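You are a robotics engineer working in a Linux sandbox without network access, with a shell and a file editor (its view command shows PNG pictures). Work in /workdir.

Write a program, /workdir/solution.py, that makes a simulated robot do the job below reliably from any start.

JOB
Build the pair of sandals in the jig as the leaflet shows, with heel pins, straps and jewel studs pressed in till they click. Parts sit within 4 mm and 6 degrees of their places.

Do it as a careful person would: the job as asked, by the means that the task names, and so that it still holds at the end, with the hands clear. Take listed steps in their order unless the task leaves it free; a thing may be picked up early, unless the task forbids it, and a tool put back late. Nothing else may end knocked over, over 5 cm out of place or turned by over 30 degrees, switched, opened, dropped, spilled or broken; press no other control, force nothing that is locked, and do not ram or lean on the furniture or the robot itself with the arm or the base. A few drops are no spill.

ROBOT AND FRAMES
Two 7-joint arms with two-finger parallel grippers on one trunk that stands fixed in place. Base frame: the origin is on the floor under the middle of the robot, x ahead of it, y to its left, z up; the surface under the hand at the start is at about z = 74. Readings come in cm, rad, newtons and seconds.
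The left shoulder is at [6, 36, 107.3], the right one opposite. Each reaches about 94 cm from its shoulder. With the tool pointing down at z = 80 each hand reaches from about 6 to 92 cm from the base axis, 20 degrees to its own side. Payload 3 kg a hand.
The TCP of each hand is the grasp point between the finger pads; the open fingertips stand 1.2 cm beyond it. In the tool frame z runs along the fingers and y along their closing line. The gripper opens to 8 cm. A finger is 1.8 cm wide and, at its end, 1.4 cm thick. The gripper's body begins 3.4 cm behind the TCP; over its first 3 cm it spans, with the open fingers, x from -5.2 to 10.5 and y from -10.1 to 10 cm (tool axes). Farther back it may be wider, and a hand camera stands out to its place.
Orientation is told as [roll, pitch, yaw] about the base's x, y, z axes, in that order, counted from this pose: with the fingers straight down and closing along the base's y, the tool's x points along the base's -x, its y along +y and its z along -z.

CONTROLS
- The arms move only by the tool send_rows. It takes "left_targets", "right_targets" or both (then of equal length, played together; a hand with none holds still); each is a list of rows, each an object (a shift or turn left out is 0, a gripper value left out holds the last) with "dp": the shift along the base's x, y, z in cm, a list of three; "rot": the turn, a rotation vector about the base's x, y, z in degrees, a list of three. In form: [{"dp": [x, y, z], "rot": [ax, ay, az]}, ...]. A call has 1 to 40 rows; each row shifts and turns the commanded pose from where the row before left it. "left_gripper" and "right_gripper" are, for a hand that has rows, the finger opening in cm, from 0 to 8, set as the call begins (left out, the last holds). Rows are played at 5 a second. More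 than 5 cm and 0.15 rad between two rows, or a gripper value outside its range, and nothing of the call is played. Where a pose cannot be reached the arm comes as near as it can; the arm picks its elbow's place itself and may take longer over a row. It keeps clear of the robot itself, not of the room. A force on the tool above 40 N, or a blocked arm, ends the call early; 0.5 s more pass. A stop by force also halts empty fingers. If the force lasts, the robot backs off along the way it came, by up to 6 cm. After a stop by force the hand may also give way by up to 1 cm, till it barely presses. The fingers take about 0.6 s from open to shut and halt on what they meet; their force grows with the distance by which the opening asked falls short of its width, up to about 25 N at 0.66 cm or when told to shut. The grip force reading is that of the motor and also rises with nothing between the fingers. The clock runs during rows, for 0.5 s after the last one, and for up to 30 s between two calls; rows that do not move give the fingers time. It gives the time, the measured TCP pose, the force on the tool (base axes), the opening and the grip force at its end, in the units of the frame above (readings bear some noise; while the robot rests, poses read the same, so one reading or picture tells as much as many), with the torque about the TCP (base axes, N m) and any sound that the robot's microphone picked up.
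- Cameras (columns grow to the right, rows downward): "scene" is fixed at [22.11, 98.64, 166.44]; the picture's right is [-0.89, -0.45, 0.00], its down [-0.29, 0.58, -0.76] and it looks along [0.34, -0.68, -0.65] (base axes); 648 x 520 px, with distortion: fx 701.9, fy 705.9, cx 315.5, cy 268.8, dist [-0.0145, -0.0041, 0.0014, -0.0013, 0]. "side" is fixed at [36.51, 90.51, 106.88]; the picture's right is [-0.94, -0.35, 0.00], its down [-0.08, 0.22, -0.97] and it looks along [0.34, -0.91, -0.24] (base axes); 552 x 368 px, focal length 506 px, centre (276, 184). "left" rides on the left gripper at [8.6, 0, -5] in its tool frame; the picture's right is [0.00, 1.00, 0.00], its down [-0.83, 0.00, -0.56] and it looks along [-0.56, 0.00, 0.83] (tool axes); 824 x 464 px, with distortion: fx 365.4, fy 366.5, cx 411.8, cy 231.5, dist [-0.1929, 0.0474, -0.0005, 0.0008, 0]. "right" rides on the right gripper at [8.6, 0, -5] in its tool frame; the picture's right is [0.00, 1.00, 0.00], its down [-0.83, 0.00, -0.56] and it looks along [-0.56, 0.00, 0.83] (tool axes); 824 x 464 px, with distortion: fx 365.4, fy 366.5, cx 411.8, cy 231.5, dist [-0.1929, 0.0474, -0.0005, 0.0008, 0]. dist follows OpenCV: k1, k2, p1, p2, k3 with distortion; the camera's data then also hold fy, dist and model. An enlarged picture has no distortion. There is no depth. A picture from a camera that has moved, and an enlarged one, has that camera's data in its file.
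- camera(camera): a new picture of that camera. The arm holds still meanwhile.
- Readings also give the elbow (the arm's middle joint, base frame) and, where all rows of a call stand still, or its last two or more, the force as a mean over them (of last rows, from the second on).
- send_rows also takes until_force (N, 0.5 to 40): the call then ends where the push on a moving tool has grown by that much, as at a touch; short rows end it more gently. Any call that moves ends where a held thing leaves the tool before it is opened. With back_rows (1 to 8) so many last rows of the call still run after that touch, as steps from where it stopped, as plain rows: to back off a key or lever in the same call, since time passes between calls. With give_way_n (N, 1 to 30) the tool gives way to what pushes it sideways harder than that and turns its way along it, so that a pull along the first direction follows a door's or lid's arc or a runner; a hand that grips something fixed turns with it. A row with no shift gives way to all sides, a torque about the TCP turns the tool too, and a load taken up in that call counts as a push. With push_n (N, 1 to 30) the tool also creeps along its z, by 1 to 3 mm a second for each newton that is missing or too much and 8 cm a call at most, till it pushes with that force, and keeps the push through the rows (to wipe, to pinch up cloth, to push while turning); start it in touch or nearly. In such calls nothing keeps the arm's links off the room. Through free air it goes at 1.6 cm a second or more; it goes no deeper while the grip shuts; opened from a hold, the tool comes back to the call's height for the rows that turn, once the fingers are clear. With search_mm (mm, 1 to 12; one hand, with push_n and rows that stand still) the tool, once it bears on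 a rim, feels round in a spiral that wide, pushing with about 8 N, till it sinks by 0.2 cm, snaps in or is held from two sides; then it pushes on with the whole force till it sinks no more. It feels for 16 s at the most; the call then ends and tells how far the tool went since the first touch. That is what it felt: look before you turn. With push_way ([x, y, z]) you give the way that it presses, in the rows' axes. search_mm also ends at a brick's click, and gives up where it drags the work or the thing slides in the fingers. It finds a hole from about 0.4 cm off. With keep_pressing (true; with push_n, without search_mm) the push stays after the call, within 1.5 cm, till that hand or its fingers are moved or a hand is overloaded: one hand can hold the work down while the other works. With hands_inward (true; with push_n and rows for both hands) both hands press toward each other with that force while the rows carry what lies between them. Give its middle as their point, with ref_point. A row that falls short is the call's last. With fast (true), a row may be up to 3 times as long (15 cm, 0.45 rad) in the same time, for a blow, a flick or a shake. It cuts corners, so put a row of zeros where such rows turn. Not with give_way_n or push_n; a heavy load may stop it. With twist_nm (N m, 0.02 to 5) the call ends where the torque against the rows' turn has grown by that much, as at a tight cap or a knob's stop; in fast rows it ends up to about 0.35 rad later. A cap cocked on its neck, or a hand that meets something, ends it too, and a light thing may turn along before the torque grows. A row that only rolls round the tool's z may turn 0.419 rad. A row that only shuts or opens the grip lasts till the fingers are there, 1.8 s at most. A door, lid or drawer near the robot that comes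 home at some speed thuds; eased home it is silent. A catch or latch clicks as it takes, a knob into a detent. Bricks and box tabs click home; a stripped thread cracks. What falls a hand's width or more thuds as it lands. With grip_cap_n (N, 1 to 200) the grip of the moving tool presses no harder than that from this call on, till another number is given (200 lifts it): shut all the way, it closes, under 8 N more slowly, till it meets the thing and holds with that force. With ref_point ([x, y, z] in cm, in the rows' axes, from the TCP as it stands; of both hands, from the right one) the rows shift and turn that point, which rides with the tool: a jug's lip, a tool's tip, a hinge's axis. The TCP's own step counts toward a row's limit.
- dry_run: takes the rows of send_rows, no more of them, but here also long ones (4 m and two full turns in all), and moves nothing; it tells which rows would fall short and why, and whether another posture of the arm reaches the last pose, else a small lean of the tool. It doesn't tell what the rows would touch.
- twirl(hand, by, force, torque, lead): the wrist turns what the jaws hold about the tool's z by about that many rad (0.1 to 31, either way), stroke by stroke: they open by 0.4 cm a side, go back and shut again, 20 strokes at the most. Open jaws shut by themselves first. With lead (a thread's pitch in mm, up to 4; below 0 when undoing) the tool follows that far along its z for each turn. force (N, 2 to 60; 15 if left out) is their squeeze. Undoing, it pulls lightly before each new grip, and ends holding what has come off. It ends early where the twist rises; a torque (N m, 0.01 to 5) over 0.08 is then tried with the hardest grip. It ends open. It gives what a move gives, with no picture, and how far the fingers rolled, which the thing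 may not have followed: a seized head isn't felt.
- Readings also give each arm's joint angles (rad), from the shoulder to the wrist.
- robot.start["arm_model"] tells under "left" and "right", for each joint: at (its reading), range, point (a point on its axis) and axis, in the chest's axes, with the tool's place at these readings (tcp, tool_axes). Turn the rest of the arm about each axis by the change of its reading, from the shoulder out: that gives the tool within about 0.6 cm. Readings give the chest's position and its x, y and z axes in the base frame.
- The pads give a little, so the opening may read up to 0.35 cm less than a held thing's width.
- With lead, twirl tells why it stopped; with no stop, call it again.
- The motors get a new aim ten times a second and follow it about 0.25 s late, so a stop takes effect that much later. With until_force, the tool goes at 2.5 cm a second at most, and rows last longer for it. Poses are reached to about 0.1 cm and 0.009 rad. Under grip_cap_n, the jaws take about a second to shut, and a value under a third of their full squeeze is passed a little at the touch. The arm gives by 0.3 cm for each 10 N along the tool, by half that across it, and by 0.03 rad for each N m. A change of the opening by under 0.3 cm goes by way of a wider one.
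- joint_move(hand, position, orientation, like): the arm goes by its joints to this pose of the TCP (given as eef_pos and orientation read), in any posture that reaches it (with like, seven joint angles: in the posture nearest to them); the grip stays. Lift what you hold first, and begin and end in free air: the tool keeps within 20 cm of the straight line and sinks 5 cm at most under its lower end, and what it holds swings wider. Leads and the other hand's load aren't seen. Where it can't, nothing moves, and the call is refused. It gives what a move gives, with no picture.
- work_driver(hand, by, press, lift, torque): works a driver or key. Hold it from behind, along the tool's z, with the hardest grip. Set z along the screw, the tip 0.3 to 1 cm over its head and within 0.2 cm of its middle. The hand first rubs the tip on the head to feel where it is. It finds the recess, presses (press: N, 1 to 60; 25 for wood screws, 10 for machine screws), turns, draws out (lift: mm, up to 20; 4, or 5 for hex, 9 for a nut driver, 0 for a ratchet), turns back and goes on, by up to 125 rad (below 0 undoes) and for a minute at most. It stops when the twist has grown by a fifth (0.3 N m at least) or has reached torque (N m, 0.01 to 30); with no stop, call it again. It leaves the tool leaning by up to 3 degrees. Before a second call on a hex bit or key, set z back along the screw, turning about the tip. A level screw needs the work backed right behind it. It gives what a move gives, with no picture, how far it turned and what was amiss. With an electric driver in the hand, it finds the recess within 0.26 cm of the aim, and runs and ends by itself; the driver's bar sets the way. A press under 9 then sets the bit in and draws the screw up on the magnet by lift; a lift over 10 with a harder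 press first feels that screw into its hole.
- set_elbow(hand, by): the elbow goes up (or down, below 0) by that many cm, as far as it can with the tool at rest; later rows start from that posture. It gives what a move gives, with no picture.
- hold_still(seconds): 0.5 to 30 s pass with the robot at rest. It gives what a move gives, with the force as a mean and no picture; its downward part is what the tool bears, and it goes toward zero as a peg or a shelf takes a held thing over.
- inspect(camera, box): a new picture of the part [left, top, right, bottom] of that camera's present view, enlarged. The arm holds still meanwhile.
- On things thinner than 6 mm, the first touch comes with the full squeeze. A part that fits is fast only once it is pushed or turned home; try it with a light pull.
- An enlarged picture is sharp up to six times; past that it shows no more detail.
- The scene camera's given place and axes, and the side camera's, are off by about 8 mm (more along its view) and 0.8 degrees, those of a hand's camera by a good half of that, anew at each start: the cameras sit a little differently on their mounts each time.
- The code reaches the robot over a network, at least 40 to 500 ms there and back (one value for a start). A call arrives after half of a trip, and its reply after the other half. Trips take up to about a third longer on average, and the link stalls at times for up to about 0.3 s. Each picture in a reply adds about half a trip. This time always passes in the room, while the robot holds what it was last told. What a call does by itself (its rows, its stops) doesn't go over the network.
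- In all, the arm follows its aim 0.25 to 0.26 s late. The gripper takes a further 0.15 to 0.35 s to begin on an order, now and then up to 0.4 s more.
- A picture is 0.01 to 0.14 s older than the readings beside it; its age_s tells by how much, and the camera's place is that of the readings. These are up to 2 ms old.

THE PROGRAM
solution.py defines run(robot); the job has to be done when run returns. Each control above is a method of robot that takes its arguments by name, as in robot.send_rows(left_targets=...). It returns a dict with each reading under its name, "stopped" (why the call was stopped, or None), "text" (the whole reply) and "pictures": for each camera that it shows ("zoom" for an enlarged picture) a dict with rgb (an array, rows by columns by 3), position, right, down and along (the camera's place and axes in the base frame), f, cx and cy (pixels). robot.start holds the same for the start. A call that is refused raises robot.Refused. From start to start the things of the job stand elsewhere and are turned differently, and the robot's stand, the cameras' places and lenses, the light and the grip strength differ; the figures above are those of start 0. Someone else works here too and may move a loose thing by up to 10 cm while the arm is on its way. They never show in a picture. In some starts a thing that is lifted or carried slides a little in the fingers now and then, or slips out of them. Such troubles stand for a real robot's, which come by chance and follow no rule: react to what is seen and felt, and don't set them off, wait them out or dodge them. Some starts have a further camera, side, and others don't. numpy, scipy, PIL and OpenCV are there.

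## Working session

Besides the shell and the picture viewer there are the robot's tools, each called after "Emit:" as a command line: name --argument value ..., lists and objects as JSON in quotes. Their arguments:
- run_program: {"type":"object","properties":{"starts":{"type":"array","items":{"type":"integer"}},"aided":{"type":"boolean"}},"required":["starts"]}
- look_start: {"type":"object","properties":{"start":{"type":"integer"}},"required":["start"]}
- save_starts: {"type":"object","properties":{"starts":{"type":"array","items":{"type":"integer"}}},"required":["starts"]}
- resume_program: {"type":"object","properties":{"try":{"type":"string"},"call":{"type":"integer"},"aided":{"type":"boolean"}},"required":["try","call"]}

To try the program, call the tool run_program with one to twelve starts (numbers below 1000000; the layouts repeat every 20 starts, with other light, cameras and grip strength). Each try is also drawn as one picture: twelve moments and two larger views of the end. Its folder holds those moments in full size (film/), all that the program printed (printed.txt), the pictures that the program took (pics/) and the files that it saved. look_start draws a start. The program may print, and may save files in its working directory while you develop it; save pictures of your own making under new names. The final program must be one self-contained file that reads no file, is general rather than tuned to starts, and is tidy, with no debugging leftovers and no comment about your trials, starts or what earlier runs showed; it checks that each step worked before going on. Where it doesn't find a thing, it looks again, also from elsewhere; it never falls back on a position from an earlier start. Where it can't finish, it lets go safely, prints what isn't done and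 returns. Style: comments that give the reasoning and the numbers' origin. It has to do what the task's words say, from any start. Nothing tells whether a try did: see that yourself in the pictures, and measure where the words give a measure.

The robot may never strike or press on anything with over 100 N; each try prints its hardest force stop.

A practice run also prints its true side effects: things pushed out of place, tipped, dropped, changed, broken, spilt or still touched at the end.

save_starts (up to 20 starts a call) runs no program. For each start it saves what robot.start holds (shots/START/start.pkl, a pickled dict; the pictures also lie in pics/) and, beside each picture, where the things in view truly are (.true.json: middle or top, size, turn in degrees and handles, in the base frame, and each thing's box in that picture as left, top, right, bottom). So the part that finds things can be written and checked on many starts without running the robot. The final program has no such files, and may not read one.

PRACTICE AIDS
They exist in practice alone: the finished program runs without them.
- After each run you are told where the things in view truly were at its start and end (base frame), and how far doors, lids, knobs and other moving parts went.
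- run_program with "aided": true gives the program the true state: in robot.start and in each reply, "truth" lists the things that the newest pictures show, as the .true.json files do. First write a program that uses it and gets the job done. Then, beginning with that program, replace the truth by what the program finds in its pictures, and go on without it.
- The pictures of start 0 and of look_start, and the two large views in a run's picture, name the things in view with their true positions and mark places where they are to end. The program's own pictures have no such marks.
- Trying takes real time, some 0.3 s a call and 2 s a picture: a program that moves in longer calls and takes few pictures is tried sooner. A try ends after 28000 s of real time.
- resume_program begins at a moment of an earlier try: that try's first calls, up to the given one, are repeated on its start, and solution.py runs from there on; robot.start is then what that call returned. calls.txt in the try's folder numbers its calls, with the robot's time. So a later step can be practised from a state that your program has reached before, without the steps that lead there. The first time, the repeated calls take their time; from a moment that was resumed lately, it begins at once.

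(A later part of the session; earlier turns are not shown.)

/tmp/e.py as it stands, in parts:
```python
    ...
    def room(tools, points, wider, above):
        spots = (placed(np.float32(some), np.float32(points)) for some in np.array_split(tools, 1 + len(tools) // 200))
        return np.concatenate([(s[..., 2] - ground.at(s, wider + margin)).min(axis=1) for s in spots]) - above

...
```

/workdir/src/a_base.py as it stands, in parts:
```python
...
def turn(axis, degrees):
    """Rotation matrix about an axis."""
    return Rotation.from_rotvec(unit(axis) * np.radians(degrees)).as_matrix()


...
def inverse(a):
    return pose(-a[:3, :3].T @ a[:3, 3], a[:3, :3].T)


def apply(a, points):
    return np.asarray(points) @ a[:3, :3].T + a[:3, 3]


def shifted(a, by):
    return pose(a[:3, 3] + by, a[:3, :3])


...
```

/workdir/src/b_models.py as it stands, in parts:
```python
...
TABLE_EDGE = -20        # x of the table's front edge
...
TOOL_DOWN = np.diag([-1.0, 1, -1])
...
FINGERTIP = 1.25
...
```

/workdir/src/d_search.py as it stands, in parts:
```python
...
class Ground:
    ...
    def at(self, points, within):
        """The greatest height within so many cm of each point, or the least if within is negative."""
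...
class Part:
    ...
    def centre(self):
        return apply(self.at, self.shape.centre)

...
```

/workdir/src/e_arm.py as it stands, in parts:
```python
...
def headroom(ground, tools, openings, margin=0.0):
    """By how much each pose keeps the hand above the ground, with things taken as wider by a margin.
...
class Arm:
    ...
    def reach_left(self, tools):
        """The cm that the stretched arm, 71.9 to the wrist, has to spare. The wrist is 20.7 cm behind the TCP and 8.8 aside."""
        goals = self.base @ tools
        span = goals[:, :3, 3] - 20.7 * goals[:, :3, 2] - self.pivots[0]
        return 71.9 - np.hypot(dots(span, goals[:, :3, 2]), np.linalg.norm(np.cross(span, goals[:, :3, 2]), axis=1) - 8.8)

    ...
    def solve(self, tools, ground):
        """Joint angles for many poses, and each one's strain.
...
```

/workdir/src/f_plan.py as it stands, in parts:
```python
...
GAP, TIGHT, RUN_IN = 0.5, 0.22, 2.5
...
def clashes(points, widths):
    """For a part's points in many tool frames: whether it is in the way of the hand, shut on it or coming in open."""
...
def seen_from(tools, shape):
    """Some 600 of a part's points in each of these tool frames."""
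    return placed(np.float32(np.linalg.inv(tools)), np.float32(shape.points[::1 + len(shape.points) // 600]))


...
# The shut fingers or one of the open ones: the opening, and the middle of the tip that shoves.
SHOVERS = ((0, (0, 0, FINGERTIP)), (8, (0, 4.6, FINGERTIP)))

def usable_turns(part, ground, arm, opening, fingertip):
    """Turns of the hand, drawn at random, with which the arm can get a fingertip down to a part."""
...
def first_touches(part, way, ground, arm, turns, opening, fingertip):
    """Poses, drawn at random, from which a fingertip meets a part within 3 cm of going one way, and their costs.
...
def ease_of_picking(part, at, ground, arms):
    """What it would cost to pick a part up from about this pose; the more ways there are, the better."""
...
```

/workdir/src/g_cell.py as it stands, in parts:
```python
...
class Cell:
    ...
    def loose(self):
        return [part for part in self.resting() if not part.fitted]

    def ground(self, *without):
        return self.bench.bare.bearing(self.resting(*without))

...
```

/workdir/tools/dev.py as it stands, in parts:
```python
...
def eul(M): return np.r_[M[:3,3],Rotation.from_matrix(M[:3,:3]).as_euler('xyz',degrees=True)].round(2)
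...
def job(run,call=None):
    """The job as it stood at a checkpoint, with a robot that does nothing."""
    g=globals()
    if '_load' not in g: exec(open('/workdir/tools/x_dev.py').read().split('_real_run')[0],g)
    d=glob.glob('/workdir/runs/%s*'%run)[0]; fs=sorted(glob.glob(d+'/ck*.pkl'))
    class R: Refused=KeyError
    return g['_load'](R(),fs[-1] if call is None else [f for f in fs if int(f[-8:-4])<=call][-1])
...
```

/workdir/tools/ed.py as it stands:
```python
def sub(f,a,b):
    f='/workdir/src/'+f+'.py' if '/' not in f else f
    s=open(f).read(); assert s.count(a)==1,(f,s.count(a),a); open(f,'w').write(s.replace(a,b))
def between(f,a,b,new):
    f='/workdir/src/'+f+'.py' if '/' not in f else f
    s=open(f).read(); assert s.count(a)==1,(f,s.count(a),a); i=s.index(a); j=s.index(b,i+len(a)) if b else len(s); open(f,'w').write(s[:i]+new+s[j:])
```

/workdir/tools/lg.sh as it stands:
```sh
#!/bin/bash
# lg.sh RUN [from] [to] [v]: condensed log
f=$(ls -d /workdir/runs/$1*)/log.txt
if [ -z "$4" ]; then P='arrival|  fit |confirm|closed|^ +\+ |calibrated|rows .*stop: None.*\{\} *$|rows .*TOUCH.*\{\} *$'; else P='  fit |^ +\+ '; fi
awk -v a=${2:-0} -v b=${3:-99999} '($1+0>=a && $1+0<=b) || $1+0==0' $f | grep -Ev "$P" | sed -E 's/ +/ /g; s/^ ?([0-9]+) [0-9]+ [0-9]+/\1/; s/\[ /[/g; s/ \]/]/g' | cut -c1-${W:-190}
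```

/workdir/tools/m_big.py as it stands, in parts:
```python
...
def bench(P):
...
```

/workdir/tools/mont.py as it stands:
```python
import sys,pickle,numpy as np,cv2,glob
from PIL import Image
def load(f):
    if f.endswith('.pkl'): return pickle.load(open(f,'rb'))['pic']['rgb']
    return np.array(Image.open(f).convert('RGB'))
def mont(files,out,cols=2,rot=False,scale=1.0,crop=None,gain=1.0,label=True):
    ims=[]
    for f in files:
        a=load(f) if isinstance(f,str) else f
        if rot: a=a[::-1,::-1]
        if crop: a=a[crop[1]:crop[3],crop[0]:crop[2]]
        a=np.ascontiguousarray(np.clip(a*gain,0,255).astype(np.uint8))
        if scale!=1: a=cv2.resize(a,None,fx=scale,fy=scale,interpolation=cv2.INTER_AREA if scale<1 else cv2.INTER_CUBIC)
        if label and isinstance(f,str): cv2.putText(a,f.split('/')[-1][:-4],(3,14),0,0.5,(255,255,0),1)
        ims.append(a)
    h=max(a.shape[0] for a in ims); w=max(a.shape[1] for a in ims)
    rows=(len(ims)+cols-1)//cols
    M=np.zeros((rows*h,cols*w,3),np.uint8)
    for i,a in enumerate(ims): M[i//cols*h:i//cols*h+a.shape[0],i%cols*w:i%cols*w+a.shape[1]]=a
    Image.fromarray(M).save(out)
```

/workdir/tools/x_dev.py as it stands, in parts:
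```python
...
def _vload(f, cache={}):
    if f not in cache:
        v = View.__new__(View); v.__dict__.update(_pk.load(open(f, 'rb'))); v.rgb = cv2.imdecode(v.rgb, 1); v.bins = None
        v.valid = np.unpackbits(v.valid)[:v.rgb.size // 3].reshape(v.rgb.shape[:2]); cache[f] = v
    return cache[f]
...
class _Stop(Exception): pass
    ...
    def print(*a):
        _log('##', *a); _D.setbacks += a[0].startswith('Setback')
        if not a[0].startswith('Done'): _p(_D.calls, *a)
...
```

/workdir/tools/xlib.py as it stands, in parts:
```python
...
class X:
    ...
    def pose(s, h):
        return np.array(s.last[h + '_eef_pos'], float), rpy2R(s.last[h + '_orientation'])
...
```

```bash
cd /workdir; cat src/b_models.py | sed -n 95,173p; sed -n 1,75p src/d_search.py
```

```text
    "left footbed": plate(1, 0.5, 0.05, holes(0.5), "beige"),
    "right footbed": plate(-1, 0.5, 0.05, holes(0.5), "beige"),
    "pin": Shape([lathe(0, 0, [(1.7, 0), (1.66, 0.32), (1.46, 0.42)], 20),
                  lathe(0, 0, [(0.04, -4.73), (0.25, -4.3), (0.25, 0)], 10)],
                 colours=["brown", "grey"], step=0.15, symmetry=ROUND),
    "tall strap": strap("tall strap"),
    "low strap": strap("low strap"),
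    "stud": Shape([lathe(0, 0, [(0.99, 0), (1.0, 0.52), (0.88, 0.64)], 20),
                   lathe(0, 0, [(0.8, 0.64), (0.47, 1.03)], 10),
                   lathe(0, 0, [(0.15, -0.58), (0.22, -0.4), (0.22, 0)], 8)],
                  colours=["gold", "blue", "gold"], step=0.12, symmetry=ROUND),
}
KIT = [name for name in SHAPES for _ in range(1 if name.split()[0] in HANDS else 2)]


# ---------------------------------------------------------------- the bench
# The jig and the two racks that are fixed beside it. The origin is on the table, midway between the
# two heel nests; x runs toward the toes.

JIG_TOP = 0.8
NEST = 5.0      # y of the left nest
TABLE_EDGE = -20        # x of the table's front edge


def bench_solids():
    top = JIG_TOP
    rails = [box(-2.72, -2.39, NEST - 0.98, NEST + 0.98, top, top + 0.3),
             box(1.79, 2.12, NEST - 1.18, NEST + 1.18, top, top + 0.3)]
    rails += [box(-0.75, 0.75, y - 0.16, y + 0.16, top, top + 0.3) for y in (NEST - 2.06, NEST + 2.06)]
    stops = [lathe(x, y, [(0.3, top), (0.3, top + 0.62), (0.12, top + 0.88)], 8)
             for x, y in ((13, 9.3), (13, 0.7), (20.2, 3.5))]
    bolts = [lathe(x, 9.2, [(0.45, top), (0.45, top + 0.18)], 6) for x in (-2.6, 20)]
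    boards = [box(-2.8, 19.97, 11.5, 37.8, 0, 0.4), box(20.03, 22.4, 11.5, 34.5, 0, 0.4),
              box(22.44, 31.68, 1.2, 34.5, 0, 0.4)]
    rests = [box(-2.4, 1.8, 12.5, 37.5, 0.4, 5), box(13.2, 17.2, 12.5, 31.5, 0.4, 1), box(7.2, 8.2, 34.6, 37, 0.4, 2.4)]
    holders = [box(20.4, 22, 32.8, 34.4, 0.4, 2), box(23.1, 25.7, 22.8, 30.8, 0.4, 1.6),
               box(28.5, 31.1, 22.8, 30.8, 0.4, 1.6), box(26.2, 28.2, 17.4, 19.4, 0.4, 5.4)]
    return [solids + mirrored(solids) for solids in (rails + stops + bolts, boards, rests, holders)]


STEEL, BOARDS, RESTS, HOLDERS = bench_solids()
JIG, WOOD = [box(-3.55, 20.95, -10.16, 10.16, 0, JIG_TOP)], BOARDS + RESTS + HOLDERS
BENCH = Shape(JIG + STEEL + WOOD, colours=["wood"], step=0.4)
# The jig's lettering and the holders' tops with their holes: edges there aren't a part's.
MARKINGS = [ring(rectangle(12, 14, side * 2.2, side * 7.8), JIG_TOP) for side in (1, -1)] + [solid[1] for solid in HOLDERS]


def leaflet(y0, y1, spare=1.0):
    """The room taken by a leaflet that leans back on its stand, 29 cm high, with so many cm to spare at its foot."""
    return np.array([ring(rectangle(x, 52, y0, y1), z) for x, z in ((32.5 - spare, 0), (47.3, 29))])


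LEAFLET = Shape([np.array([ring(rectangle(x, x + 0.1, -21, 21), z) for x, z in ((32.5, 0), (47.5, 29))]),
                 box(32.5, 52, -21, 21, 0, 0.1)], colours=["grey"] * 2, step=0.5)


# What stands round the racks and has to be left alone: the wall, the leaflets, the holders and the wooden sole
# of another kit on the left, and a heap of cloth on the right.
CLUTTER = [box(51.5, 56, -110, 90, 0, 60), leaflet(49, 90), leaflet(-110, -69),
           box(1.9, 8.6, 43, 46.1, 0, 2.85), box(1.1, 9.3, 43.5, 45.6, 0, 4.4),
           box(1.9, 8.6, 49.3, 52.7, 0, 3.7), box(1, 9.5, 49.8, 52.3, 0, 6.1), box(15, 24, 46.8, 72, 0, 2),
           box(11, 22, -51, -46.3, 0, 4.5), box(8, 34, -85, -51, 0, 12)]


# ---------------------------------------------------------------- the hand (tool frame)

TOOL_DOWN = np.diag([-1.0, 1, -1])
CAMERA = pose((8.6, 0, -5), np.c_[Y, unit([-0.8265, 0, -0.5629]), unit([-0.5629, 0, 0.8265])])
FINGERTIP = 1.25


def finger_solids(opening):
    """Each finger as its pad, the plate behind the pad, and the slanting shaft."""
    profile = ((0.88, -0.5), (0.88, 0.98), (0.55, FINGERTIP))
    pad, backing = (np.array([ring(rectangle(-w, w, a, b), z) for w, z in profile]) for a, b in ((0, 0.9), (0.9, 1.4)))
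    shaft = np.array([ring(rectangle(-w, w, a, b), z) for w, a, b, z in (
        (1.1, 1.1, 2.6, -3.4), (1.1, 1.71, 2.55, -2.4), (0.88, 0.82, 1.51, -0.5))])
    one = [s + [0, opening / 2, 0] for s in (pad, backing, shaft)]
    return one + mirrored(one)


# ---------------------------------------------------------------- finding loose parts

HUES = ("black", "beige", "grey", "brown", "blue", "gold", "rim", "edge")
SEEN = 0.6      # the least score at which a part counts as seen; wrong readings score about 0.2 to 0.5
CLEAR = 0.76    # from this score on, no look-alike is to be feared
NARROWING = (0.8, 0.5, 0.3, 0.2, 0.12, 0.08)        # cm to each side of an edge in which a fit looks for it


class Ground:
    """Height of the highest thing at each spot of the table, in cells of 0.1 cm."""

    CELL, CORNER, SIZE = 0.1, np.array([-36.0, -72.0]), (920, 1440)
    STEP = np.float32(0.002)        # heights are kept as 16-bit counts of so many cm

    def __init__(self, solids):
        self.heights, self.widened = np.zeros(self.SIZE, np.int16), {}
        layers = []
        for solid in solids:
            count = 1 if np.allclose(solid[0, :, :2], solid[-1, :, :2], atol=0.3) else 100
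            rings = np.linspace(solid[0], solid[-1], count + 1)
            layers += [(upper[0, 2], lower) for lower, upper in zip(rings, rings[1:])]
        for height, outline in sorted(layers, key=lambda layer: layer[0]):
            cv2.fillConvexPoly(self.heights, self.cells(outline)[:, ::-1].astype(np.int32), round(height / self.STEP))

    def bearing(self, parts):
        """This ground with parts lying on it."""
        other = copy.copy(self)
        other.heights, other.widened = self.heights.copy(), {}
        for part in parts:
            cloud = apply(part.at, part.shape.cloud)
            np.maximum.at(other.heights, tuple(self.cells(cloud).T), np.int16(cloud[:, 2] / self.STEP))
        return other

    def cells(self, points):
        return np.clip(((points[..., :2] - self.CORNER) / self.CELL + 0.5).astype(int), 0, np.array(self.SIZE) - 1)

    def at(self, points, within):
        """The greatest height within so many cm of each point, or the least if within is negative."""
        size = 2 * round(abs(within) / self.CELL) + 1
        if (within > 0, size) not in self.widened:
            disc = cv2.getStructuringElement(cv2.MORPH_ELLIPSE if size < 16 else cv2.MORPH_RECT, (size, size))
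            self.widened[within > 0, size] = (cv2.dilate if within > 0 else cv2.erode)(self.heights, disc)
        cells = self.cells(points)
        return self.widened[within > 0, size][cells[..., 0], cells[..., 1]] * self.STEP


def spins(shape, degrees=15):
    """The turns about its own axis after which a part is the same."""
    return [pose(rotation=turn(Z, spin)) for spin in np.arange(0, 360, max(360 / shape.symmetry, degrees))]


def twin(shape, at, like):
    """Of the poses in which a part looks the same, the one nearest to another pose."""
    if shape.symmetry == ROUND:
        return pose(at[:3, 3], align(like[:3, 2], at[:3, 2]) @ like[:3, :3])
    return max((at @ spin for spin in spins(shape)), key=lambda other: np.sum(other[:3, :3] * like[:3, :3]))


def stable(shape, down):
    """A part rests with this way down if tipping it 7 degrees to any side lifts its middle."""
    corners = shape.hull - shape.middle
    tipped = unit(down + 0.12 * ring(circle(0, 0, 1, 8), 0) @ align(Z, down).T)
    return (corners @ tipped.T).max(axis=0).min() > (corners @ down).max()


def stances(shape):
    """The ways in which a part can rest, as rotations from upright. Upright, as in a rack, comes first."""
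    corners, downs = shape.hull - shape.middle, [-Z]
    for down in sorted(ConvexHull(corners).equations[:, :3], key=lambda d: (corners @ d).max()):
        if stable(shape, down):
            if shape.symmetry == ROUND:
                down = np.array([np.hypot(*down[:2]), 0, down[2]])
            twins = [down, down * [-1, -1, 1]][:shape.symmetry]
```

```bash
cd /workdir; ls runs/028_start137/ | head -30; W=200 tools/lg.sh 028_start137 128 185 | head -60; ls shots/17/pics
```

```text
calls.txt
ck0058.pkl
ck0075.pkl
ck0101.pkl
ck0125.pkl
ck0155.pkl
ck0169.pkl
ck0178.pkl
ck0184.pkl
ck0190.pkl
ck0196.pkl
ck0202.pkl
ck0208.pkl
ck0214.pkl
ck0220.pkl
ck0226.pkl
ck0232.pkl
ck0238.pkl
film.png
log.txt
o0041_examine.pkl
o0049_examine.pkl
o0058_examine.pkl
o0063_confirm.pkl
o0069_load.pkl
o0083_examine.pkl
o0087_confirm.pkl
o0095_load.pkl
o0107_examine.pkl
o0112_confirm.pkl
131 examined pin [-10.74 -15.94 1.61 37.85 66.41 -169.91] 0.00 -> pin [-10.56 -15.69 1.75 32.27 67.11 -179.38] 0.91 True ['v038', 'v039', 'v040']
133 PLAN heel tip [27.22 4.74 0.38 -0. 0.05 -6.] -> heel tip of the left sandal 2.6 l w0.6/1.6 th0 lean0 yaw-31 c0.3 | l w0.6/1.6 th0 lean0 yaw-25 c0.6 
143 load 0.98 [0.01 0.04 -0.08] [-0.5 0.03 -0.37] ['v042']
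149 load 0.94 [0. -0.03 0.02] [0.35 0.18 0.06] ['v043', 'v044']
149 support [-0.02 0.02 0.04 -0.02 0. 0.01] part [-0.03 5. 2.62 -0.32 0.33 -0.05]
151 let go at [0.09 5.03 0.88 0.37 0.17 -0.03]
155 seat [0.09 0.07] [0.07 5.02 0.88 0.44 -0.55 0.07] wanted [-0.02 5.02 0.84 -0.02 0. 0.01]
155 ## Done: heel tip of the left sandal
157 PLAN heel tip [38.89 -25.41 -0.01 0.03 -0.1 159.93] -> None 15.5 r w4.1/5.1 th51 lean51 yaw-131 c7.2 | r w4.1/5.1 th51 lean51 yaw129 c5.2 
169 ## Setback: the fingers didn't close on the heel tip as they should
178 search [31.62 -33.1] [46.78 -17.94] ['v048', 'v049', 'v050'] 
178 examined heel tip [38.91 -25.42 -0.02 0.03 -0.09 159.72] 0.00 -> heel tip [38.91 -25.42 -0.02 0.03 -0.09 159.72] 0.00 False ['v048', 'v049', 'v050']
178 ## Setback: the hands can't get at the heel tip
184 examined heel tip [41.06 -24. 0.05 0.06 -0.05 169.51] 0.00 -> heel tip [41.11 -24.03 0.04 -0.02 0.01 169.33] 0.95 True ['v050', 'v051', 'v052']
184 ## Setback: the hands can't get at the heel tip
000_left.json
000_left.png
000_left.true.json
000_right.json
000_right.png
000_right.true.json
000_scene.json
000_scene.png
000_scene.true.json
000_side.json
000_side.png
000_side.true.json
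```

```bash
cd /workdir/tools; export OMP_NUM_THREADS=1 PYTHONPATH=$PYTHONPATH:/workdir/tools; cat > t5.py <<'E'
from dev import *
j=job('028_start137',155)
import glob
ims=[]
for n in ('v017','v018','v019','v047','v048','v051'):
    v=_vload('/workdir/runs/028_start137/%s.pkl'%n); print(n,v.hand,eul(v.pose))
    ims.append(cv2.resize(np.ascontiguousarray(v.rgb[::-1,::-1]),(824,464)))
cv2.imwrite('/workdir/view/a.png',np.vstack([np.hstack(ims[i:i+2]) for i in (0,2,4)])[...,::-1])
print(j.bench.clutter[-1]); print([(p.name,p.centre().round(1)) for p in j.loose() if p.centre()[1]<-10 and p.centre()[0]>20])
print(eul(j.arms[1].base), j.arms[1].pivots[0])
E
python t5.py; sed -n 1,94p ../src/b_models.py
```

```text
# ---------------------------------------------------------------- colours
# Mean and spread of log(red / green), log(green / blue) and log brightness, sampled from pictures
# of the kit after scaling each picture so that the wood has the mean given here.

COLOURS = {
    "green": ((-0.26, 0.19, 4.6), (0.04, 0.03, 0.3)),
    "jig": ((-0.115, 0.13, 4.75), (0.03, 0.025, 0.25)),
    "wood": ((0.21, 0.42, 4.7), (0.04, 0.055, 0.35)),
    "black": ((0.06, 0.07, 3.8), (0.05, 0.045, 0.27)),
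    "beige": ((0.16, 0.23, 5.05), (0.028, 0.035, 0.2)),
    "grey": ((0.055, 0.11, 4.78), (0.05, 0.055, 0.33)),
    "brown": ((0.37, 0.31, 4.15), (0.06, 0.05, 0.3)),
    "blue": ((-0.48, -0.42, 4.45), (0.18, 0.18, 0.35)),
    "gold": ((0.05, 0.65, 4.15), (0.15, 0.16, 0.4)),
}


# ---------------------------------------------------------------- the kit
# All sizes were measured in enlarged pictures of the kit, to about 0.02 cm. Each part's frame has x
# toward the toe and z up, and its origin on the face that it sits on: on the pin's axis for the
# heel stack, between the tabs for a strap.

def pegs(z, height):
    return [lathe(x, 0, [(0.3, z), (0.3, z + height - 0.37), (0.09, z + height)], 10) for x in (-1.2, 1.2)]


def holes(z, radius=0.34):
    """The rims of the pin's hole and the pegs' holes, on the underside and at this height."""
    return [(ring(circle(x, 0, r), height), normal) for x, r in ((0, 0.29), (-1.2, radius), (1.2, radius))
            for height, normal in ((z, Z), (0, -Z))]


def heel_outline(length, width):
    half = np.array([[-2.3, 0.29], [-2.16, 0.87], [-1.64, 1.42], [-0.88, 1.73], [0, 1.8], [0.88, 1.73], [1.7, 1.36]])
    return np.r_[half * [1, -1], half[::-1]] * [length, width]


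# The left sole: x, inner edge, outer edge, underside. The footbed is 0.05 cm narrower on each side.
SOLE = np.array([
    [-2.8, -0.58, 0.58, 0], [-2.5, -1.3, 1.3, 0], [-1.8, -2.09, 2.09, 0], [-0.6, -2.7, 2.7, 0],
    [1.0, -2.77, 2.77, 0], [2.4, -2.79, 2.8, 0], [3.6, -2.6, 2.85, -0.28], [6.2, -1.92, 3.09, -1.93],
    [9.0, -2.84, 3.56, -3.68], [10.5, -3.5, 3.76, -4], [12.0, -3.9, 3.9, -4], [13.85, -3.89, 3.89, -4],
    [15.95, -3.59, 3.59, -4], [17.75, -3.3, 2.45, -4], [19.0, -3.06, 1.0, -4], [19.65, -2.76, -0.15, -4],
    [19.8, -2.36, -0.85, -4]])
SLOTS = {"tall strap": (11.9, 3.15), "low strap": (15.9, 2.8)}
# Half of each strap's outer face as (y, z), from the foot of a leg to the crown.
ARCH = {"tall strap": np.array([[3.28, 0], [3.47, 1.5], [3.06, 2.9], [2.2, 4.06], [1.04, 4.6]]),
        "low strap": np.array([[2.93, 0], [3.08, 0.92], [2.73, 1.84], [1.93, 2.58], [0.93, 2.88]])}
BAND = {"tall strap": 2.4, "low strap": 1.8}


def arch_height(x):
    return np.interp(x, SOLE[:, 0], SOLE[:, 3])


def plate(side, thickness, inset, marks, colour):
    stations = SOLE + [0, inset, -inset, 0]
    if side < 0:
        stations = stations[:, [0, 2, 1, 3]] * [1, -1, -1, 1]
    slots = [(ring(rectangle(x - 0.75, x + 0.75, s * y - 0.19, s * y + 0.19), thickness - 4), Z)
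             for x, y in SLOTS.values() for s in (1, -1)]
    return Shape([slab(stations, thickness)], marks + slots, [colour], step=0.3)


def sole(side):
    x = np.array([-2.15, 2.4, 3.6, 6.2, 8.55])
    groove = np.c_[x, np.full(5, -0.9), arch_height(x) + 0.6]
    return plate(side, 0.6, 0, [(np.r_[groove, groove[::-1] * [1, -1, 1]], Z)] + holes(0.4), "black")


def strap(name):
    outer = np.r_[ARCH[name], ARCH[name][::-1] * [-1, 1]]
    n = unit(np.diff(outer, axis=0))[:, ::-1] * [-1, 1]
    inner = outer + 0.25 * np.r_[n[:1], (n[1:] + n[:-1]) / (1 + dots(n[1:], n[:-1]))[:, None], n[-1:]]
    w, y = BAND[name] / 2, SLOTS[name][1]
    band = np.array([[[-w, *a], [w, *a], [w, *b], [-w, *b]] for a, b in zip(outer, inner)])
    tab = np.array([ring(rectangle(-a, a, y - b, y + b), z)
                    for a, b, z in ((0.55, 0.04, -0.92), (0.69, 0.125, -0.62), (0.69, 0.125, 0))])
    marks = [(ring(circle(0, 0, 0.27), 4.6), Z)] if name == "tall strap" else []
    return Shape([band, tab] + mirrored([tab]), marks, ["grey", "black", "black"], symmetry=2)


SHAPES = {
    "heel tip": Shape([np.array([ring(heel_outline(1, 1), z) for z in (0, 0.6)])] + pegs(0.6, 1.2),
                      holes(0.6)[:2], ["black"] * 3, step=0.15),
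    "heel": Shape([np.array([ring(heel_outline(1, 1), 0), ring(heel_outline(1.055, 1.09), 1.7),
                             ring(heel_outline(1.18, 1.42), 3.4)])] + pegs(3.4, 1.03),
                  [hole for i, hole in enumerate(holes(3.4)) if i not in (2, 4)], ["grey", "black", "black"]),
    "left sole": sole(1),
    "right sole": sole(-1),
    "shank": Shape([slab([(x, -0.75, 0.75, arch_height(x)) for x in (-1.95, 2.4, 3.6, 6.2, 8.35)], 0.16)],
                   holes(0.16, 0.35), ["grey"], polished=True),Traceback (most recent call last):
  File "/workdir/tools/t5.py", line 6, in <module>
    v=_vload('/workdir/runs/028_start137/%s.pkl'%n); print(n,v.hand,eul(v.pose))
      ^^^^^^
NameError: name '_vload' is not defined
```

View /workdir/view/a.png

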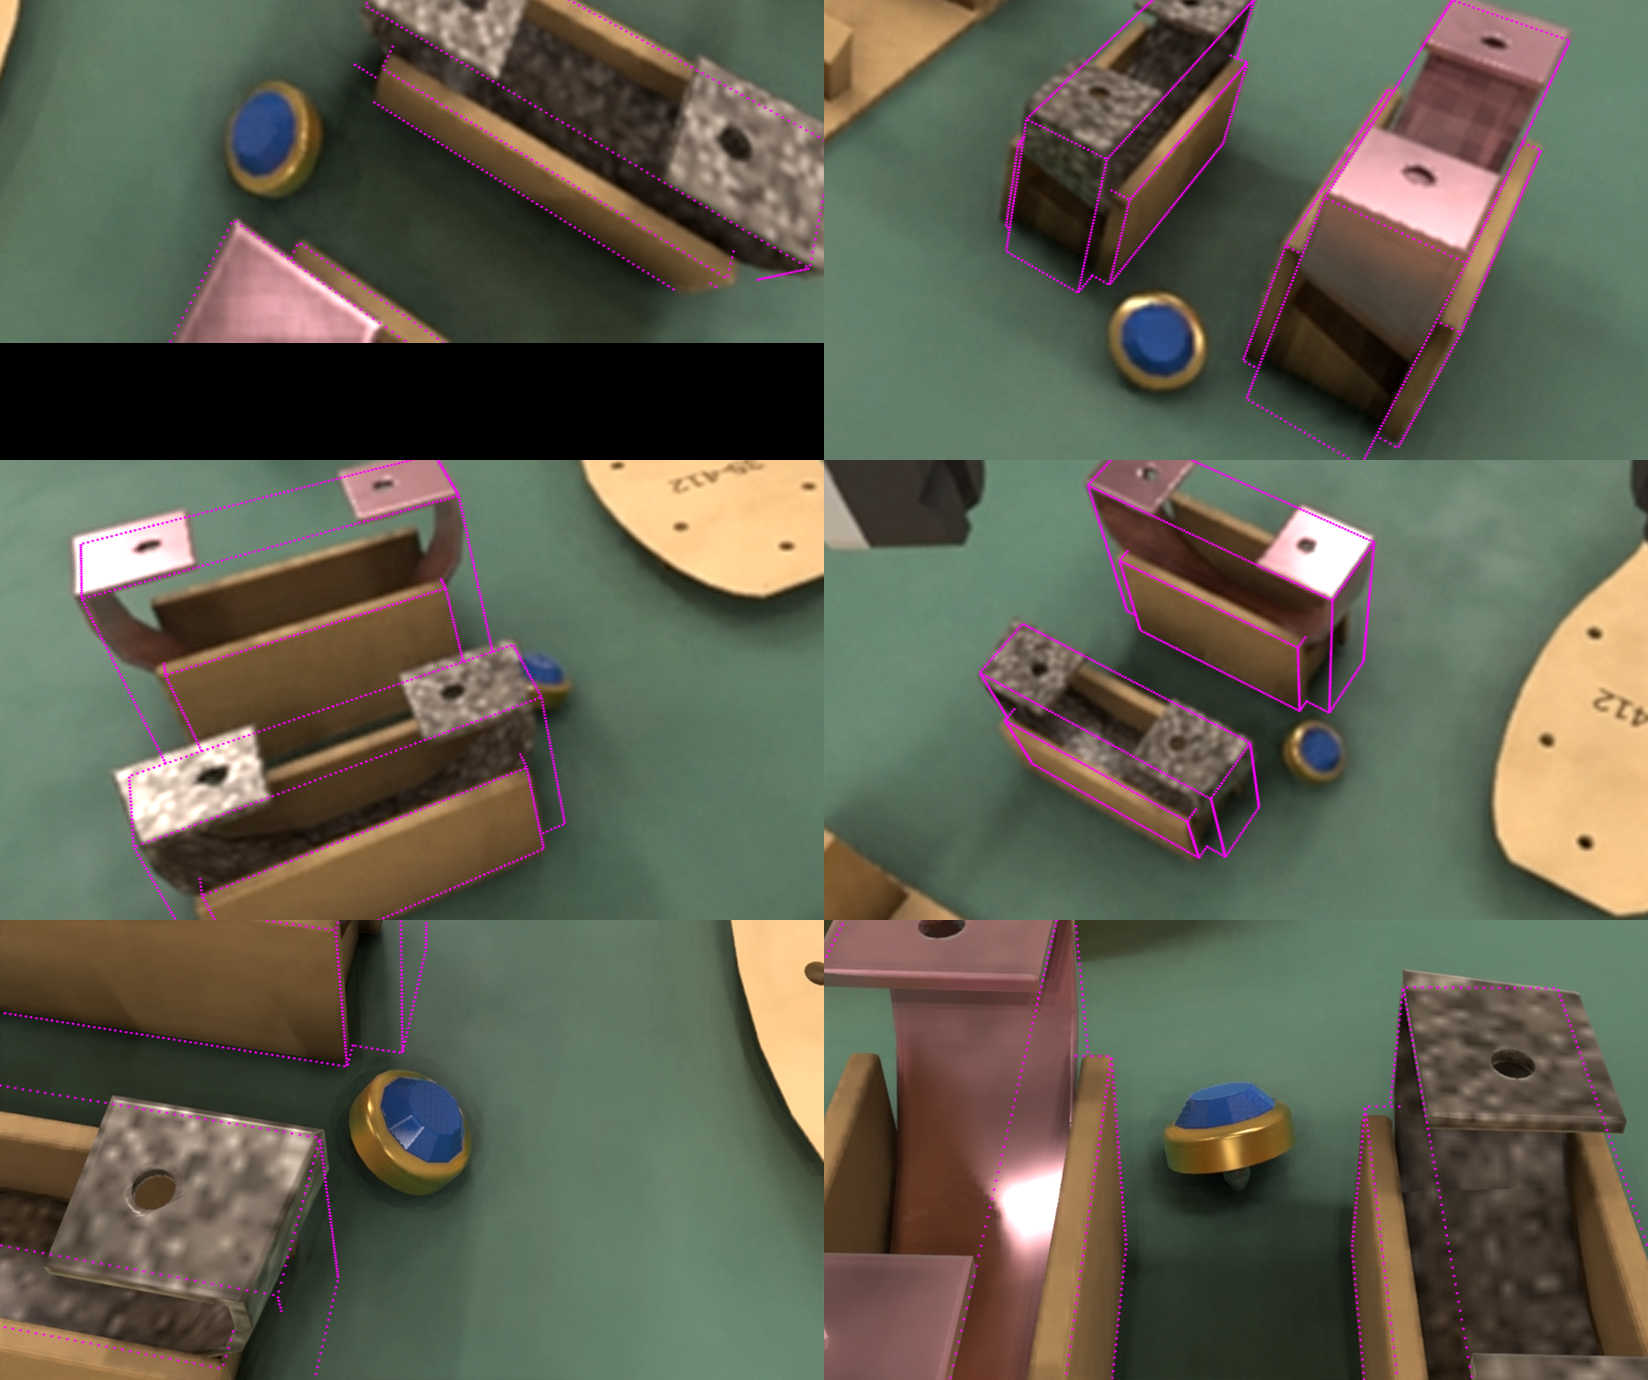

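```bash
cd /workdir/tools; export OMP_NUM_THREADS=1 PYTHONPATH=$PYTHONPATH:/workdir/tools; sed -i 's/^import glob/import dev; _vload=dev._vload/' t5.py; python t5.py
```

```text
v017 left [  6.67  43.15  26.51 145.68   0.59  -0.24]
v018 right [   6.16  -44.34   26.77  146.05   -0.12 -179.71]
v019 left [   6.22   24.71   26.16  145.5    -0.14 -179.92]
v047 right [  39.    -26.93   16.78 -162.17    1.38  -38.74]
v048 right [ 20.51 -24.69  18.92 125.01   0.13  90.13]
v051 right [ 24.07 -29.87  18.96 125.13   0.32 110.43]
[[[ 31.92 -21.23   0.01]
  [ 51.82 -21.24   0.01]
  [ 51.83  21.36   0.01]
  [ 31.93  21.37   0.01]]

 [[ 47.12 -21.24  29.01]
  [ 51.82 -21.24  29.01]
  [ 51.83  21.36  29.01]
  [ 47.13  21.36  29.01]]]
[('heel tip', array([ 39.2, -25.5,   0.9])), ('heel', array([ 26.3, -12.7,   2.6])), ('tall strap', array([ 31. , -40.2,   2.8])), ('low strap', array([ 24.5, -29.6,   2.4])), ('stud', array([ 26.4, -33.5,   1.3]))]
[52.6   7.13 73.86 -0.01 -0.06  0.01] [  6.   -36.   107.29]
```

View /workdir/view/a.png

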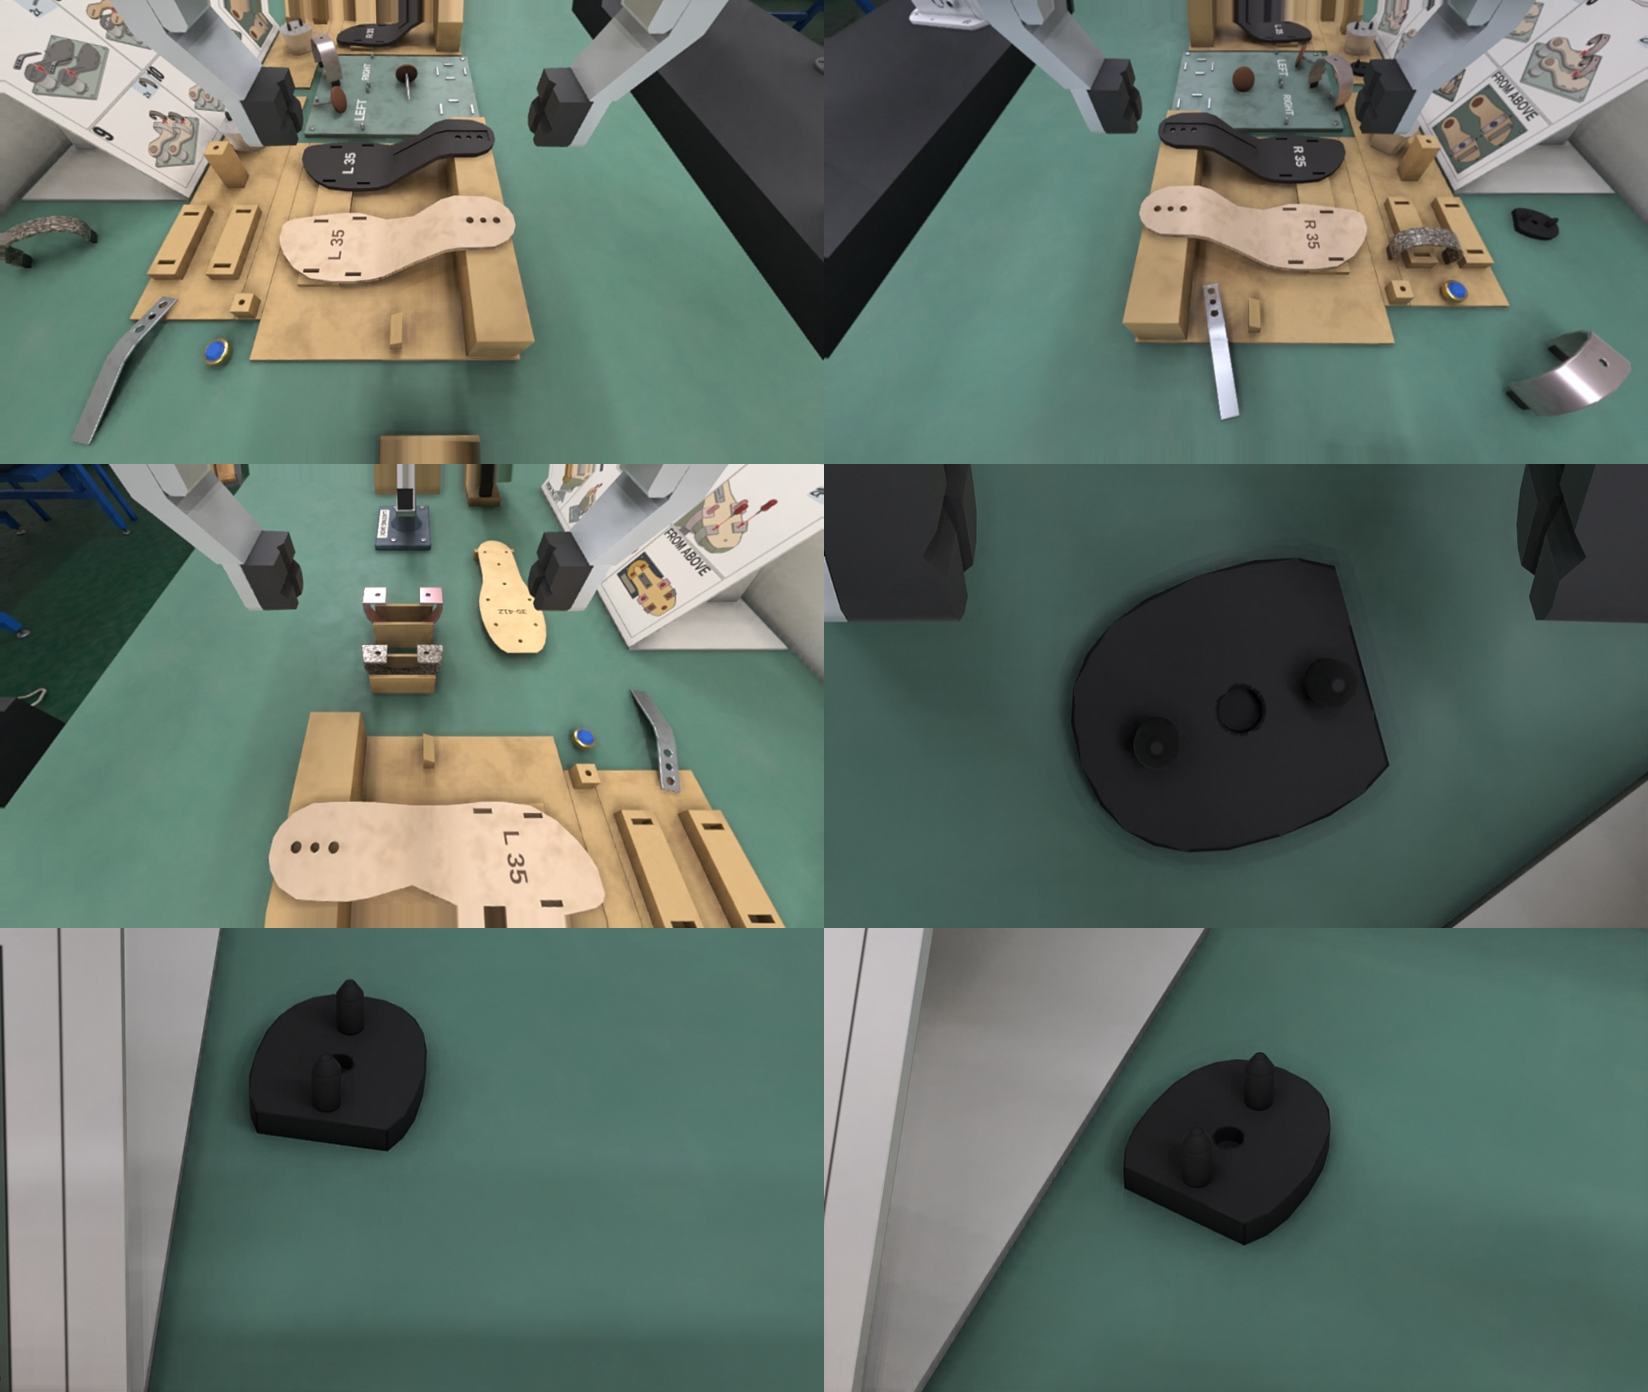

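```bash
cd /workdir/tools; export OMP_NUM_THREADS=1 PYTHONPATH=$PYTHONPATH:/workdir/tools; cat > t6.py <<'E'
from dev import *
j=job('028_start137',155)
part=min([q for q in j.loose() if q.name=='heel tip'],key=lambda q:np.linalg.norm(q.centre()[:2]-(39,-25))); ground=j.ground(part); arms=j.arms; arm=arms[1]
found, points = [], part.points()
shovers = [(arm, usable_turns(part, ground, arm, *shover), *shover) for arm in arms for shover in SHOVERS]
print([len(s[1]) for s in shovers])
for heading, (arm, turns, opening, fingertip) in itertools.product(range(0, 360, 20), shovers):
    way, tools = turn(Z, heading) @ X, None
    for distance in range(1, 12 * bool(len(turns))):
        moved = points + distance * way
        if (ground.at(moved, 0.1) > moved[:, 2] + 0.15).any() or moved[:, 0].min() < TABLE_EDGE + 4:
            break
        if tools is None:
            tools, costs = first_touches(part, way, ground, arm, turns, opening, fingertip); n0=len(tools)
        free = headroom(ground, pose((distance + 1) * way) @ tools, opening, 0.1) > -0.02
        tools, costs = tools[free], costs[free]
        if distance in (3, 7, 11):
            if len(tools):
                total = costs + np.maximum(*(arm.solve(pose(d * way) @ tools, ground)[1] for d in (0, distance + 1)))
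                print(heading,opening,distance,n0,len(tools),np.isfinite(total).sum(),'%.1f'%total.min(), eul(tools[total.argmin()]), arm.reach_left(tools[total.argmin()][None]))
            elif distance==3: print(heading,opening,'none',n0)
print('now',ease_of_picking(part,part.at,ground,arms))
for d in ((0,-2),(0,-3),(0,-5),(-1,-3),(-2,-2),(-2,0),(-3,-3),(1,-3),(1,-6)): print(d,ease_of_picking(part,shifted(part.at,np.r_[d,0]),ground,arms))
E
time python t6.py
```

```text
[0, 0, 78, 287]
0 0 3 75 21 0 inf [  38.38  -27.51    1.94 -174.53  -47.04   48.64] [0.44]
0 0 7 75 2 0 inf [  34.79  -27.46    1.41 -177.27  -42.33   55.21] [3.05]
0 8 none 18
20 0 3 120 16 0 inf [  35.61  -27.42    2.06 -174.53  -47.04   48.64] [3.12]
20 8 none 34
40 0 3 139 1 0 inf [  38.53  -27.94    2.04 -173.18  -49.98   45.55] [0.71]
40 8 none 33
140 0 none 8
140 8 none 11
160 0 none 0
160 8 none 0
180 0 none 0
180 8 none 0
200 0 none 0
200 8 none 0
220 0 none 0
220 8 none 0
240 0 none 0
240 8 none 0
260 0 none 0
260 8 none 0
280 0 none 0
280 8 none 1
300 0 none 0
300 8 none 18
320 0 none 9
320 8 none 27
340 0 none 20
340 8 3 26 1 0 inf [  39.69  -26.79    4.51 -152.07   21.25 -102.22] [0.93]
now 67.9059983862173
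(0, -2) 68.00644970683027
(0, -3) 11.370485038576165
(0, -5) 7.304196930153049
(-1, -3) 7.781237472714208
(-2, -2) 9.422847753686487
(-2, 0) 6.390381633639091
(-3, -3) 9.208937725918206
(1, -3) 69.08367394270397
(1, -6) 7.657078578488583
real	0m14.718s
user	0m13.859s
sys	0m0.852s
```

```bash
cd /workdir/tools; export OMP_NUM_THREADS=1 PYTHONPATH=$PYTHONPATH:/workdir/tools; cp -r ../src ../src_bak8; python - <<'E'
from ed import *
sub('f_plan','SHOVERS = ((0, (0, 0, FINGERTIP)), (8, (0, 4.6, FINGERTIP)))','SHOVERS = ((0, (0, 0, FINGERTIP)), (8, (0, 4.6, FINGERTIP)), (8, (0, -4.6, FINGERTIP)))')
E
sed -i '/^for d in/d' t6.py; time python t6.py | grep -v "none 0"
```

```text
[0, 0, 0, 78, 287, 277]
0 0 3 75 21 0 inf [  38.38  -27.51    1.94 -174.53  -47.04   48.64] [0.44]
0 0 7 75 2 0 inf [  34.79  -27.46    1.41 -177.27  -42.33   55.21] [3.05]
0 8 none 18
0 8 3 29 8 0 inf [ 40.38 -29.65   3.43 162.09 -38.06  59.42] [0.78]
20 0 3 120 16 0 inf [  35.61  -27.42    2.06 -174.53  -47.04   48.64] [3.12]
20 8 none 34
20 8 3 43 6 0 inf [ 40.69 -30.05   3.32 162.09 -38.06  59.42] [0.5]
40 0 3 139 1 0 inf [  38.53  -27.94    2.04 -173.18  -49.98   45.55] [0.71]
40 8 none 33
40 8 3 40 2 0 inf [ 38.23 -30.59   3.07 166.82 -41.01  58.48] [2.54]
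140 0 none 8
140 8 none 11
140 8 none 7
280 8 none 1
300 8 none 18
300 8 none 5
320 0 none 9
320 8 none 27
320 8 none 16
340 0 none 20
340 8 3 26 1 0 inf [  39.69  -26.79    4.51 -152.07   21.25 -102.22] [0.93]
340 8 3 17 2 0 inf [ 38.97 -28.38   2.6  169.67 -46.85  57.16] [1.5]
now 67.9059983862173
real	0m16.610s
user	0m16.121s
sys	0m0.487s
```

```bash
cd /workdir/tools; export OMP_NUM_THREADS=1 PYTHONPATH=$PYTHONPATH:/workdir/tools; cat > t7.py <<'E'
from dev import *
j=job('028_start137',155)
part=min([q for q in j.loose() if q.name=='heel tip'],key=lambda q:np.linalg.norm(q.centre()[:2]-(39,-25))); ground=j.ground(part); arms=j.arms; arm=arms[1]
peg=apply(part.at,np.array([1.2,0,1.35])); print(peg)
rows=[]
for h in range(10,66,4):
    best=None
    for lean,roll,z,x,dz in itertools.product(range(35,66,2),(-8,-4,0,4,8),(0.75,0.95,1.1),(-0.5,0,0.5),(0,)):
        R=turn(Z,h)@turn(Y,-lean)@turn(X,roll)@turn(Z,180)@TOOL_DOWN
        rows.append((h,lean,roll,z,x,pose(peg+dz*Z,R)@pose((-x,0,-z))))
T=np.array([r[-1] for r in rows]); P=np.array([r[:-1] for r in rows])
reach=arm.reach_left(T); room=np.min([headroom(ground,T@pose(-b*Z),0.6+2*TIGHT) for b in (0,1.25,2.5)],axis=0)
cl=clashes(seen_from(inverse(part.at)@T,part.shape),np.full(len(T),0.6))
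ok=(reach>0)&(room>-0.5)
strain=np.full(len(T),np.inf); J=np.zeros((len(T),7)); J[ok],strain[ok]=arm.solve(T[ok],ground)
for h in np.unique(P[:,0]):
    for c in (False,True):
        m=np.nonzero((P[:,0]==h)&(cl==c))[0]
        if len(m):
            i=m[np.minimum(reach[m]-0.3,2*room[m]).argmax()]
            print(P[i],'clash',c,'reach %.2f room %.2f'%(reach[i],room[i]),'strain %.1f'%strain[i],J[i].round(2), ((reach[m]>0.3)&(room[m]>0)).sum())
E
time python t7.py; grep -A12 "PLAN heel tip \[ *3[89]" ../runs/023_start57/log.txt | sed -E 's/ +/ /g' | cut -c1-200 | head -30
```

```text
[ 37.76 -25.     1.34]
[10.  49.   8.   1.1 -0.5] clash False reach 3.19 room -0.79 strain inf [0. 0. 0. 0. 0. 0. 0.] 0
[10.  43.   8.   1.1  0.5] clash True reach 3.48 room -0.90 strain inf [0. 0. 0. 0. 0. 0. 0.] 0
[14.  43.   8.   1.1 -0.5] clash False reach 2.94 room -0.03 strain inf [ 0.17  1.32  0.14  1.    0.63  0.11 -3.89] 0
[14.  41.   8.   1.1  0. ] clash True reach 3.05 room -0.02 strain inf [ 0.17  1.31  0.12  1.02  0.58  0.14 -3.82] 0
[18.  41.   8.   1.1 -0.5] clash False reach 2.68 room 0.31 strain inf [ 0.15  1.32  0.15  0.98  0.6   0.2  -3.92] 6
[18.  35.   8.   1.1  0.5] clash True reach 2.62 room 0.36 strain inf [ 0.16  1.3   0.1   0.99  0.46  0.3  -3.75] 8
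[22.   41.    8.    0.95 -0.5 ] clash False reach 2.41 room 0.49 strain inf [ 0.13  1.33  0.17  0.95  0.63  0.26 -4.02] 12
[22.  37.   8.   1.1  0. ] clash True reach 2.37 room 0.64 strain inf [ 0.14  1.31  0.13  0.96  0.53  0.32 -3.9 ] 14
[26.   39.    8.    0.95 -0.5 ] clash False reach 1.99 room 0.75 strain inf [ 0.12  1.34  0.16  0.91  0.59  0.35 -4.03] 6
[26.   39.    8.    0.75 -0.5 ] clash True reach 1.84 room 0.38 strain inf [ 0.13  1.35  0.16  0.89  0.58  0.36 -4.02] 5
[30.  41.   8.   1.1 -0.5] clash False reach 2.07 room 0.67 strain inf [ 0.1   1.33  0.19  0.91  0.67  0.37 -4.19] 4
[30.   43.    8.    0.75 -0.5 ] clash True reach 2.01 room -0.70 strain inf [0. 0. 0. 0. 0. 0. 0.] 0
[34.  45.   8.   1.1 -0.5] clash False reach 2.17 room 0.16 strain inf [ 0.08  1.34  0.23  0.91  0.81  0.39 -4.41] 1
[34.   45.    8.    0.95 -0.5 ] clash True reach 2.06 room 0.08 strain inf [ 0.08  1.35  0.23  0.89  0.8   0.39 -4.41] 2
[38.  47.   8.   1.1 -0.5] clash False reach 1.99 room 0.13 strain inf [ 0.06  1.35  0.24  0.88  0.86  0.45 -4.53] 1
[38.   47.    8.    0.75 -0.5 ] clash True reach 1.74 room 0.30 strain inf [ 0.07  1.37  0.24  0.85  0.85  0.45 -4.52] 3
[42.  49.   4.   1.1 -0.5] clash False reach 2.27 room -0.18 strain inf [ 0.05  1.34  0.26  0.9   0.92  0.41 -4.65] 0
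[42.  47.   8.   1.1 -0.5] clash True reach 1.57 room 0.54 strain inf [ 0.05  1.37  0.23  0.83  0.85  0.53 -4.56] 5
[46.  53.   0.   1.1 -0.5] clash False reach 2.60 room -0.41 strain inf [ 0.04  1.34  0.3   0.92  1.07  0.37 -4.86] 0
[46.   51.    8.    0.95 -0.5 ] clash True reach 1.27 room 0.62 strain 2.1 [0.04 1.4  0.24 0.78 0.93 0.6  1.58] 14
[50.  53.   0.   1.1 -0.5] clash False reach 2.23 room -0.35 strain 1.0 [0.03 1.35 0.28 0.89 1.04 0.46 1.42] 0
[50.   53.    4.    0.95 -0.5 ] clash True reach 1.53 room 0.28 strain 1.8 [0.03 1.39 0.25 0.81 0.99 0.57 1.47] 24
[54.  53.  -8.   1.1 -0.5] clash False reach 2.80 room -0.59 strain inf [0. 0. 0. 0. 0. 0. 0.] 0
[54.  53.   0.   1.1 -0.5] clash True reach 1.78 room 0.65 strain 1.5 [0.03 1.37 0.26 0.84 1.   0.54 1.42] 23
[58.  53.  -8.   1.1 -0.5] clash False reach 2.48 room -0.38 strain 0.9 [0.03 1.35 0.29 0.91 1.07 0.41 1.3 ] 0
[58.  55.  -4.   1.1 -0.5] clash True reach 1.99 room 0.32 strain 1.3 [0.02 1.37 0.28 0.86 1.07 0.53 1.3 ] 29
[62.  55.  -8.   1.1 -0.5] clash False reach 2.12 room 0.09 strain 1.2 [0.02 1.36 0.28 0.87 1.09 0.51 1.24] 1
[62.  53.  -4.   1.1 -0.5] clash True reach 1.40 room 0.57 strain 1.9 [0.03 1.4  0.25 0.8  0.97 0.61 1.36] 24
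real	0m5.086s
user	0m4.687s
sys	0m0.393s
grep: ../runs/023_start57/log.txt: No such file or directory
```

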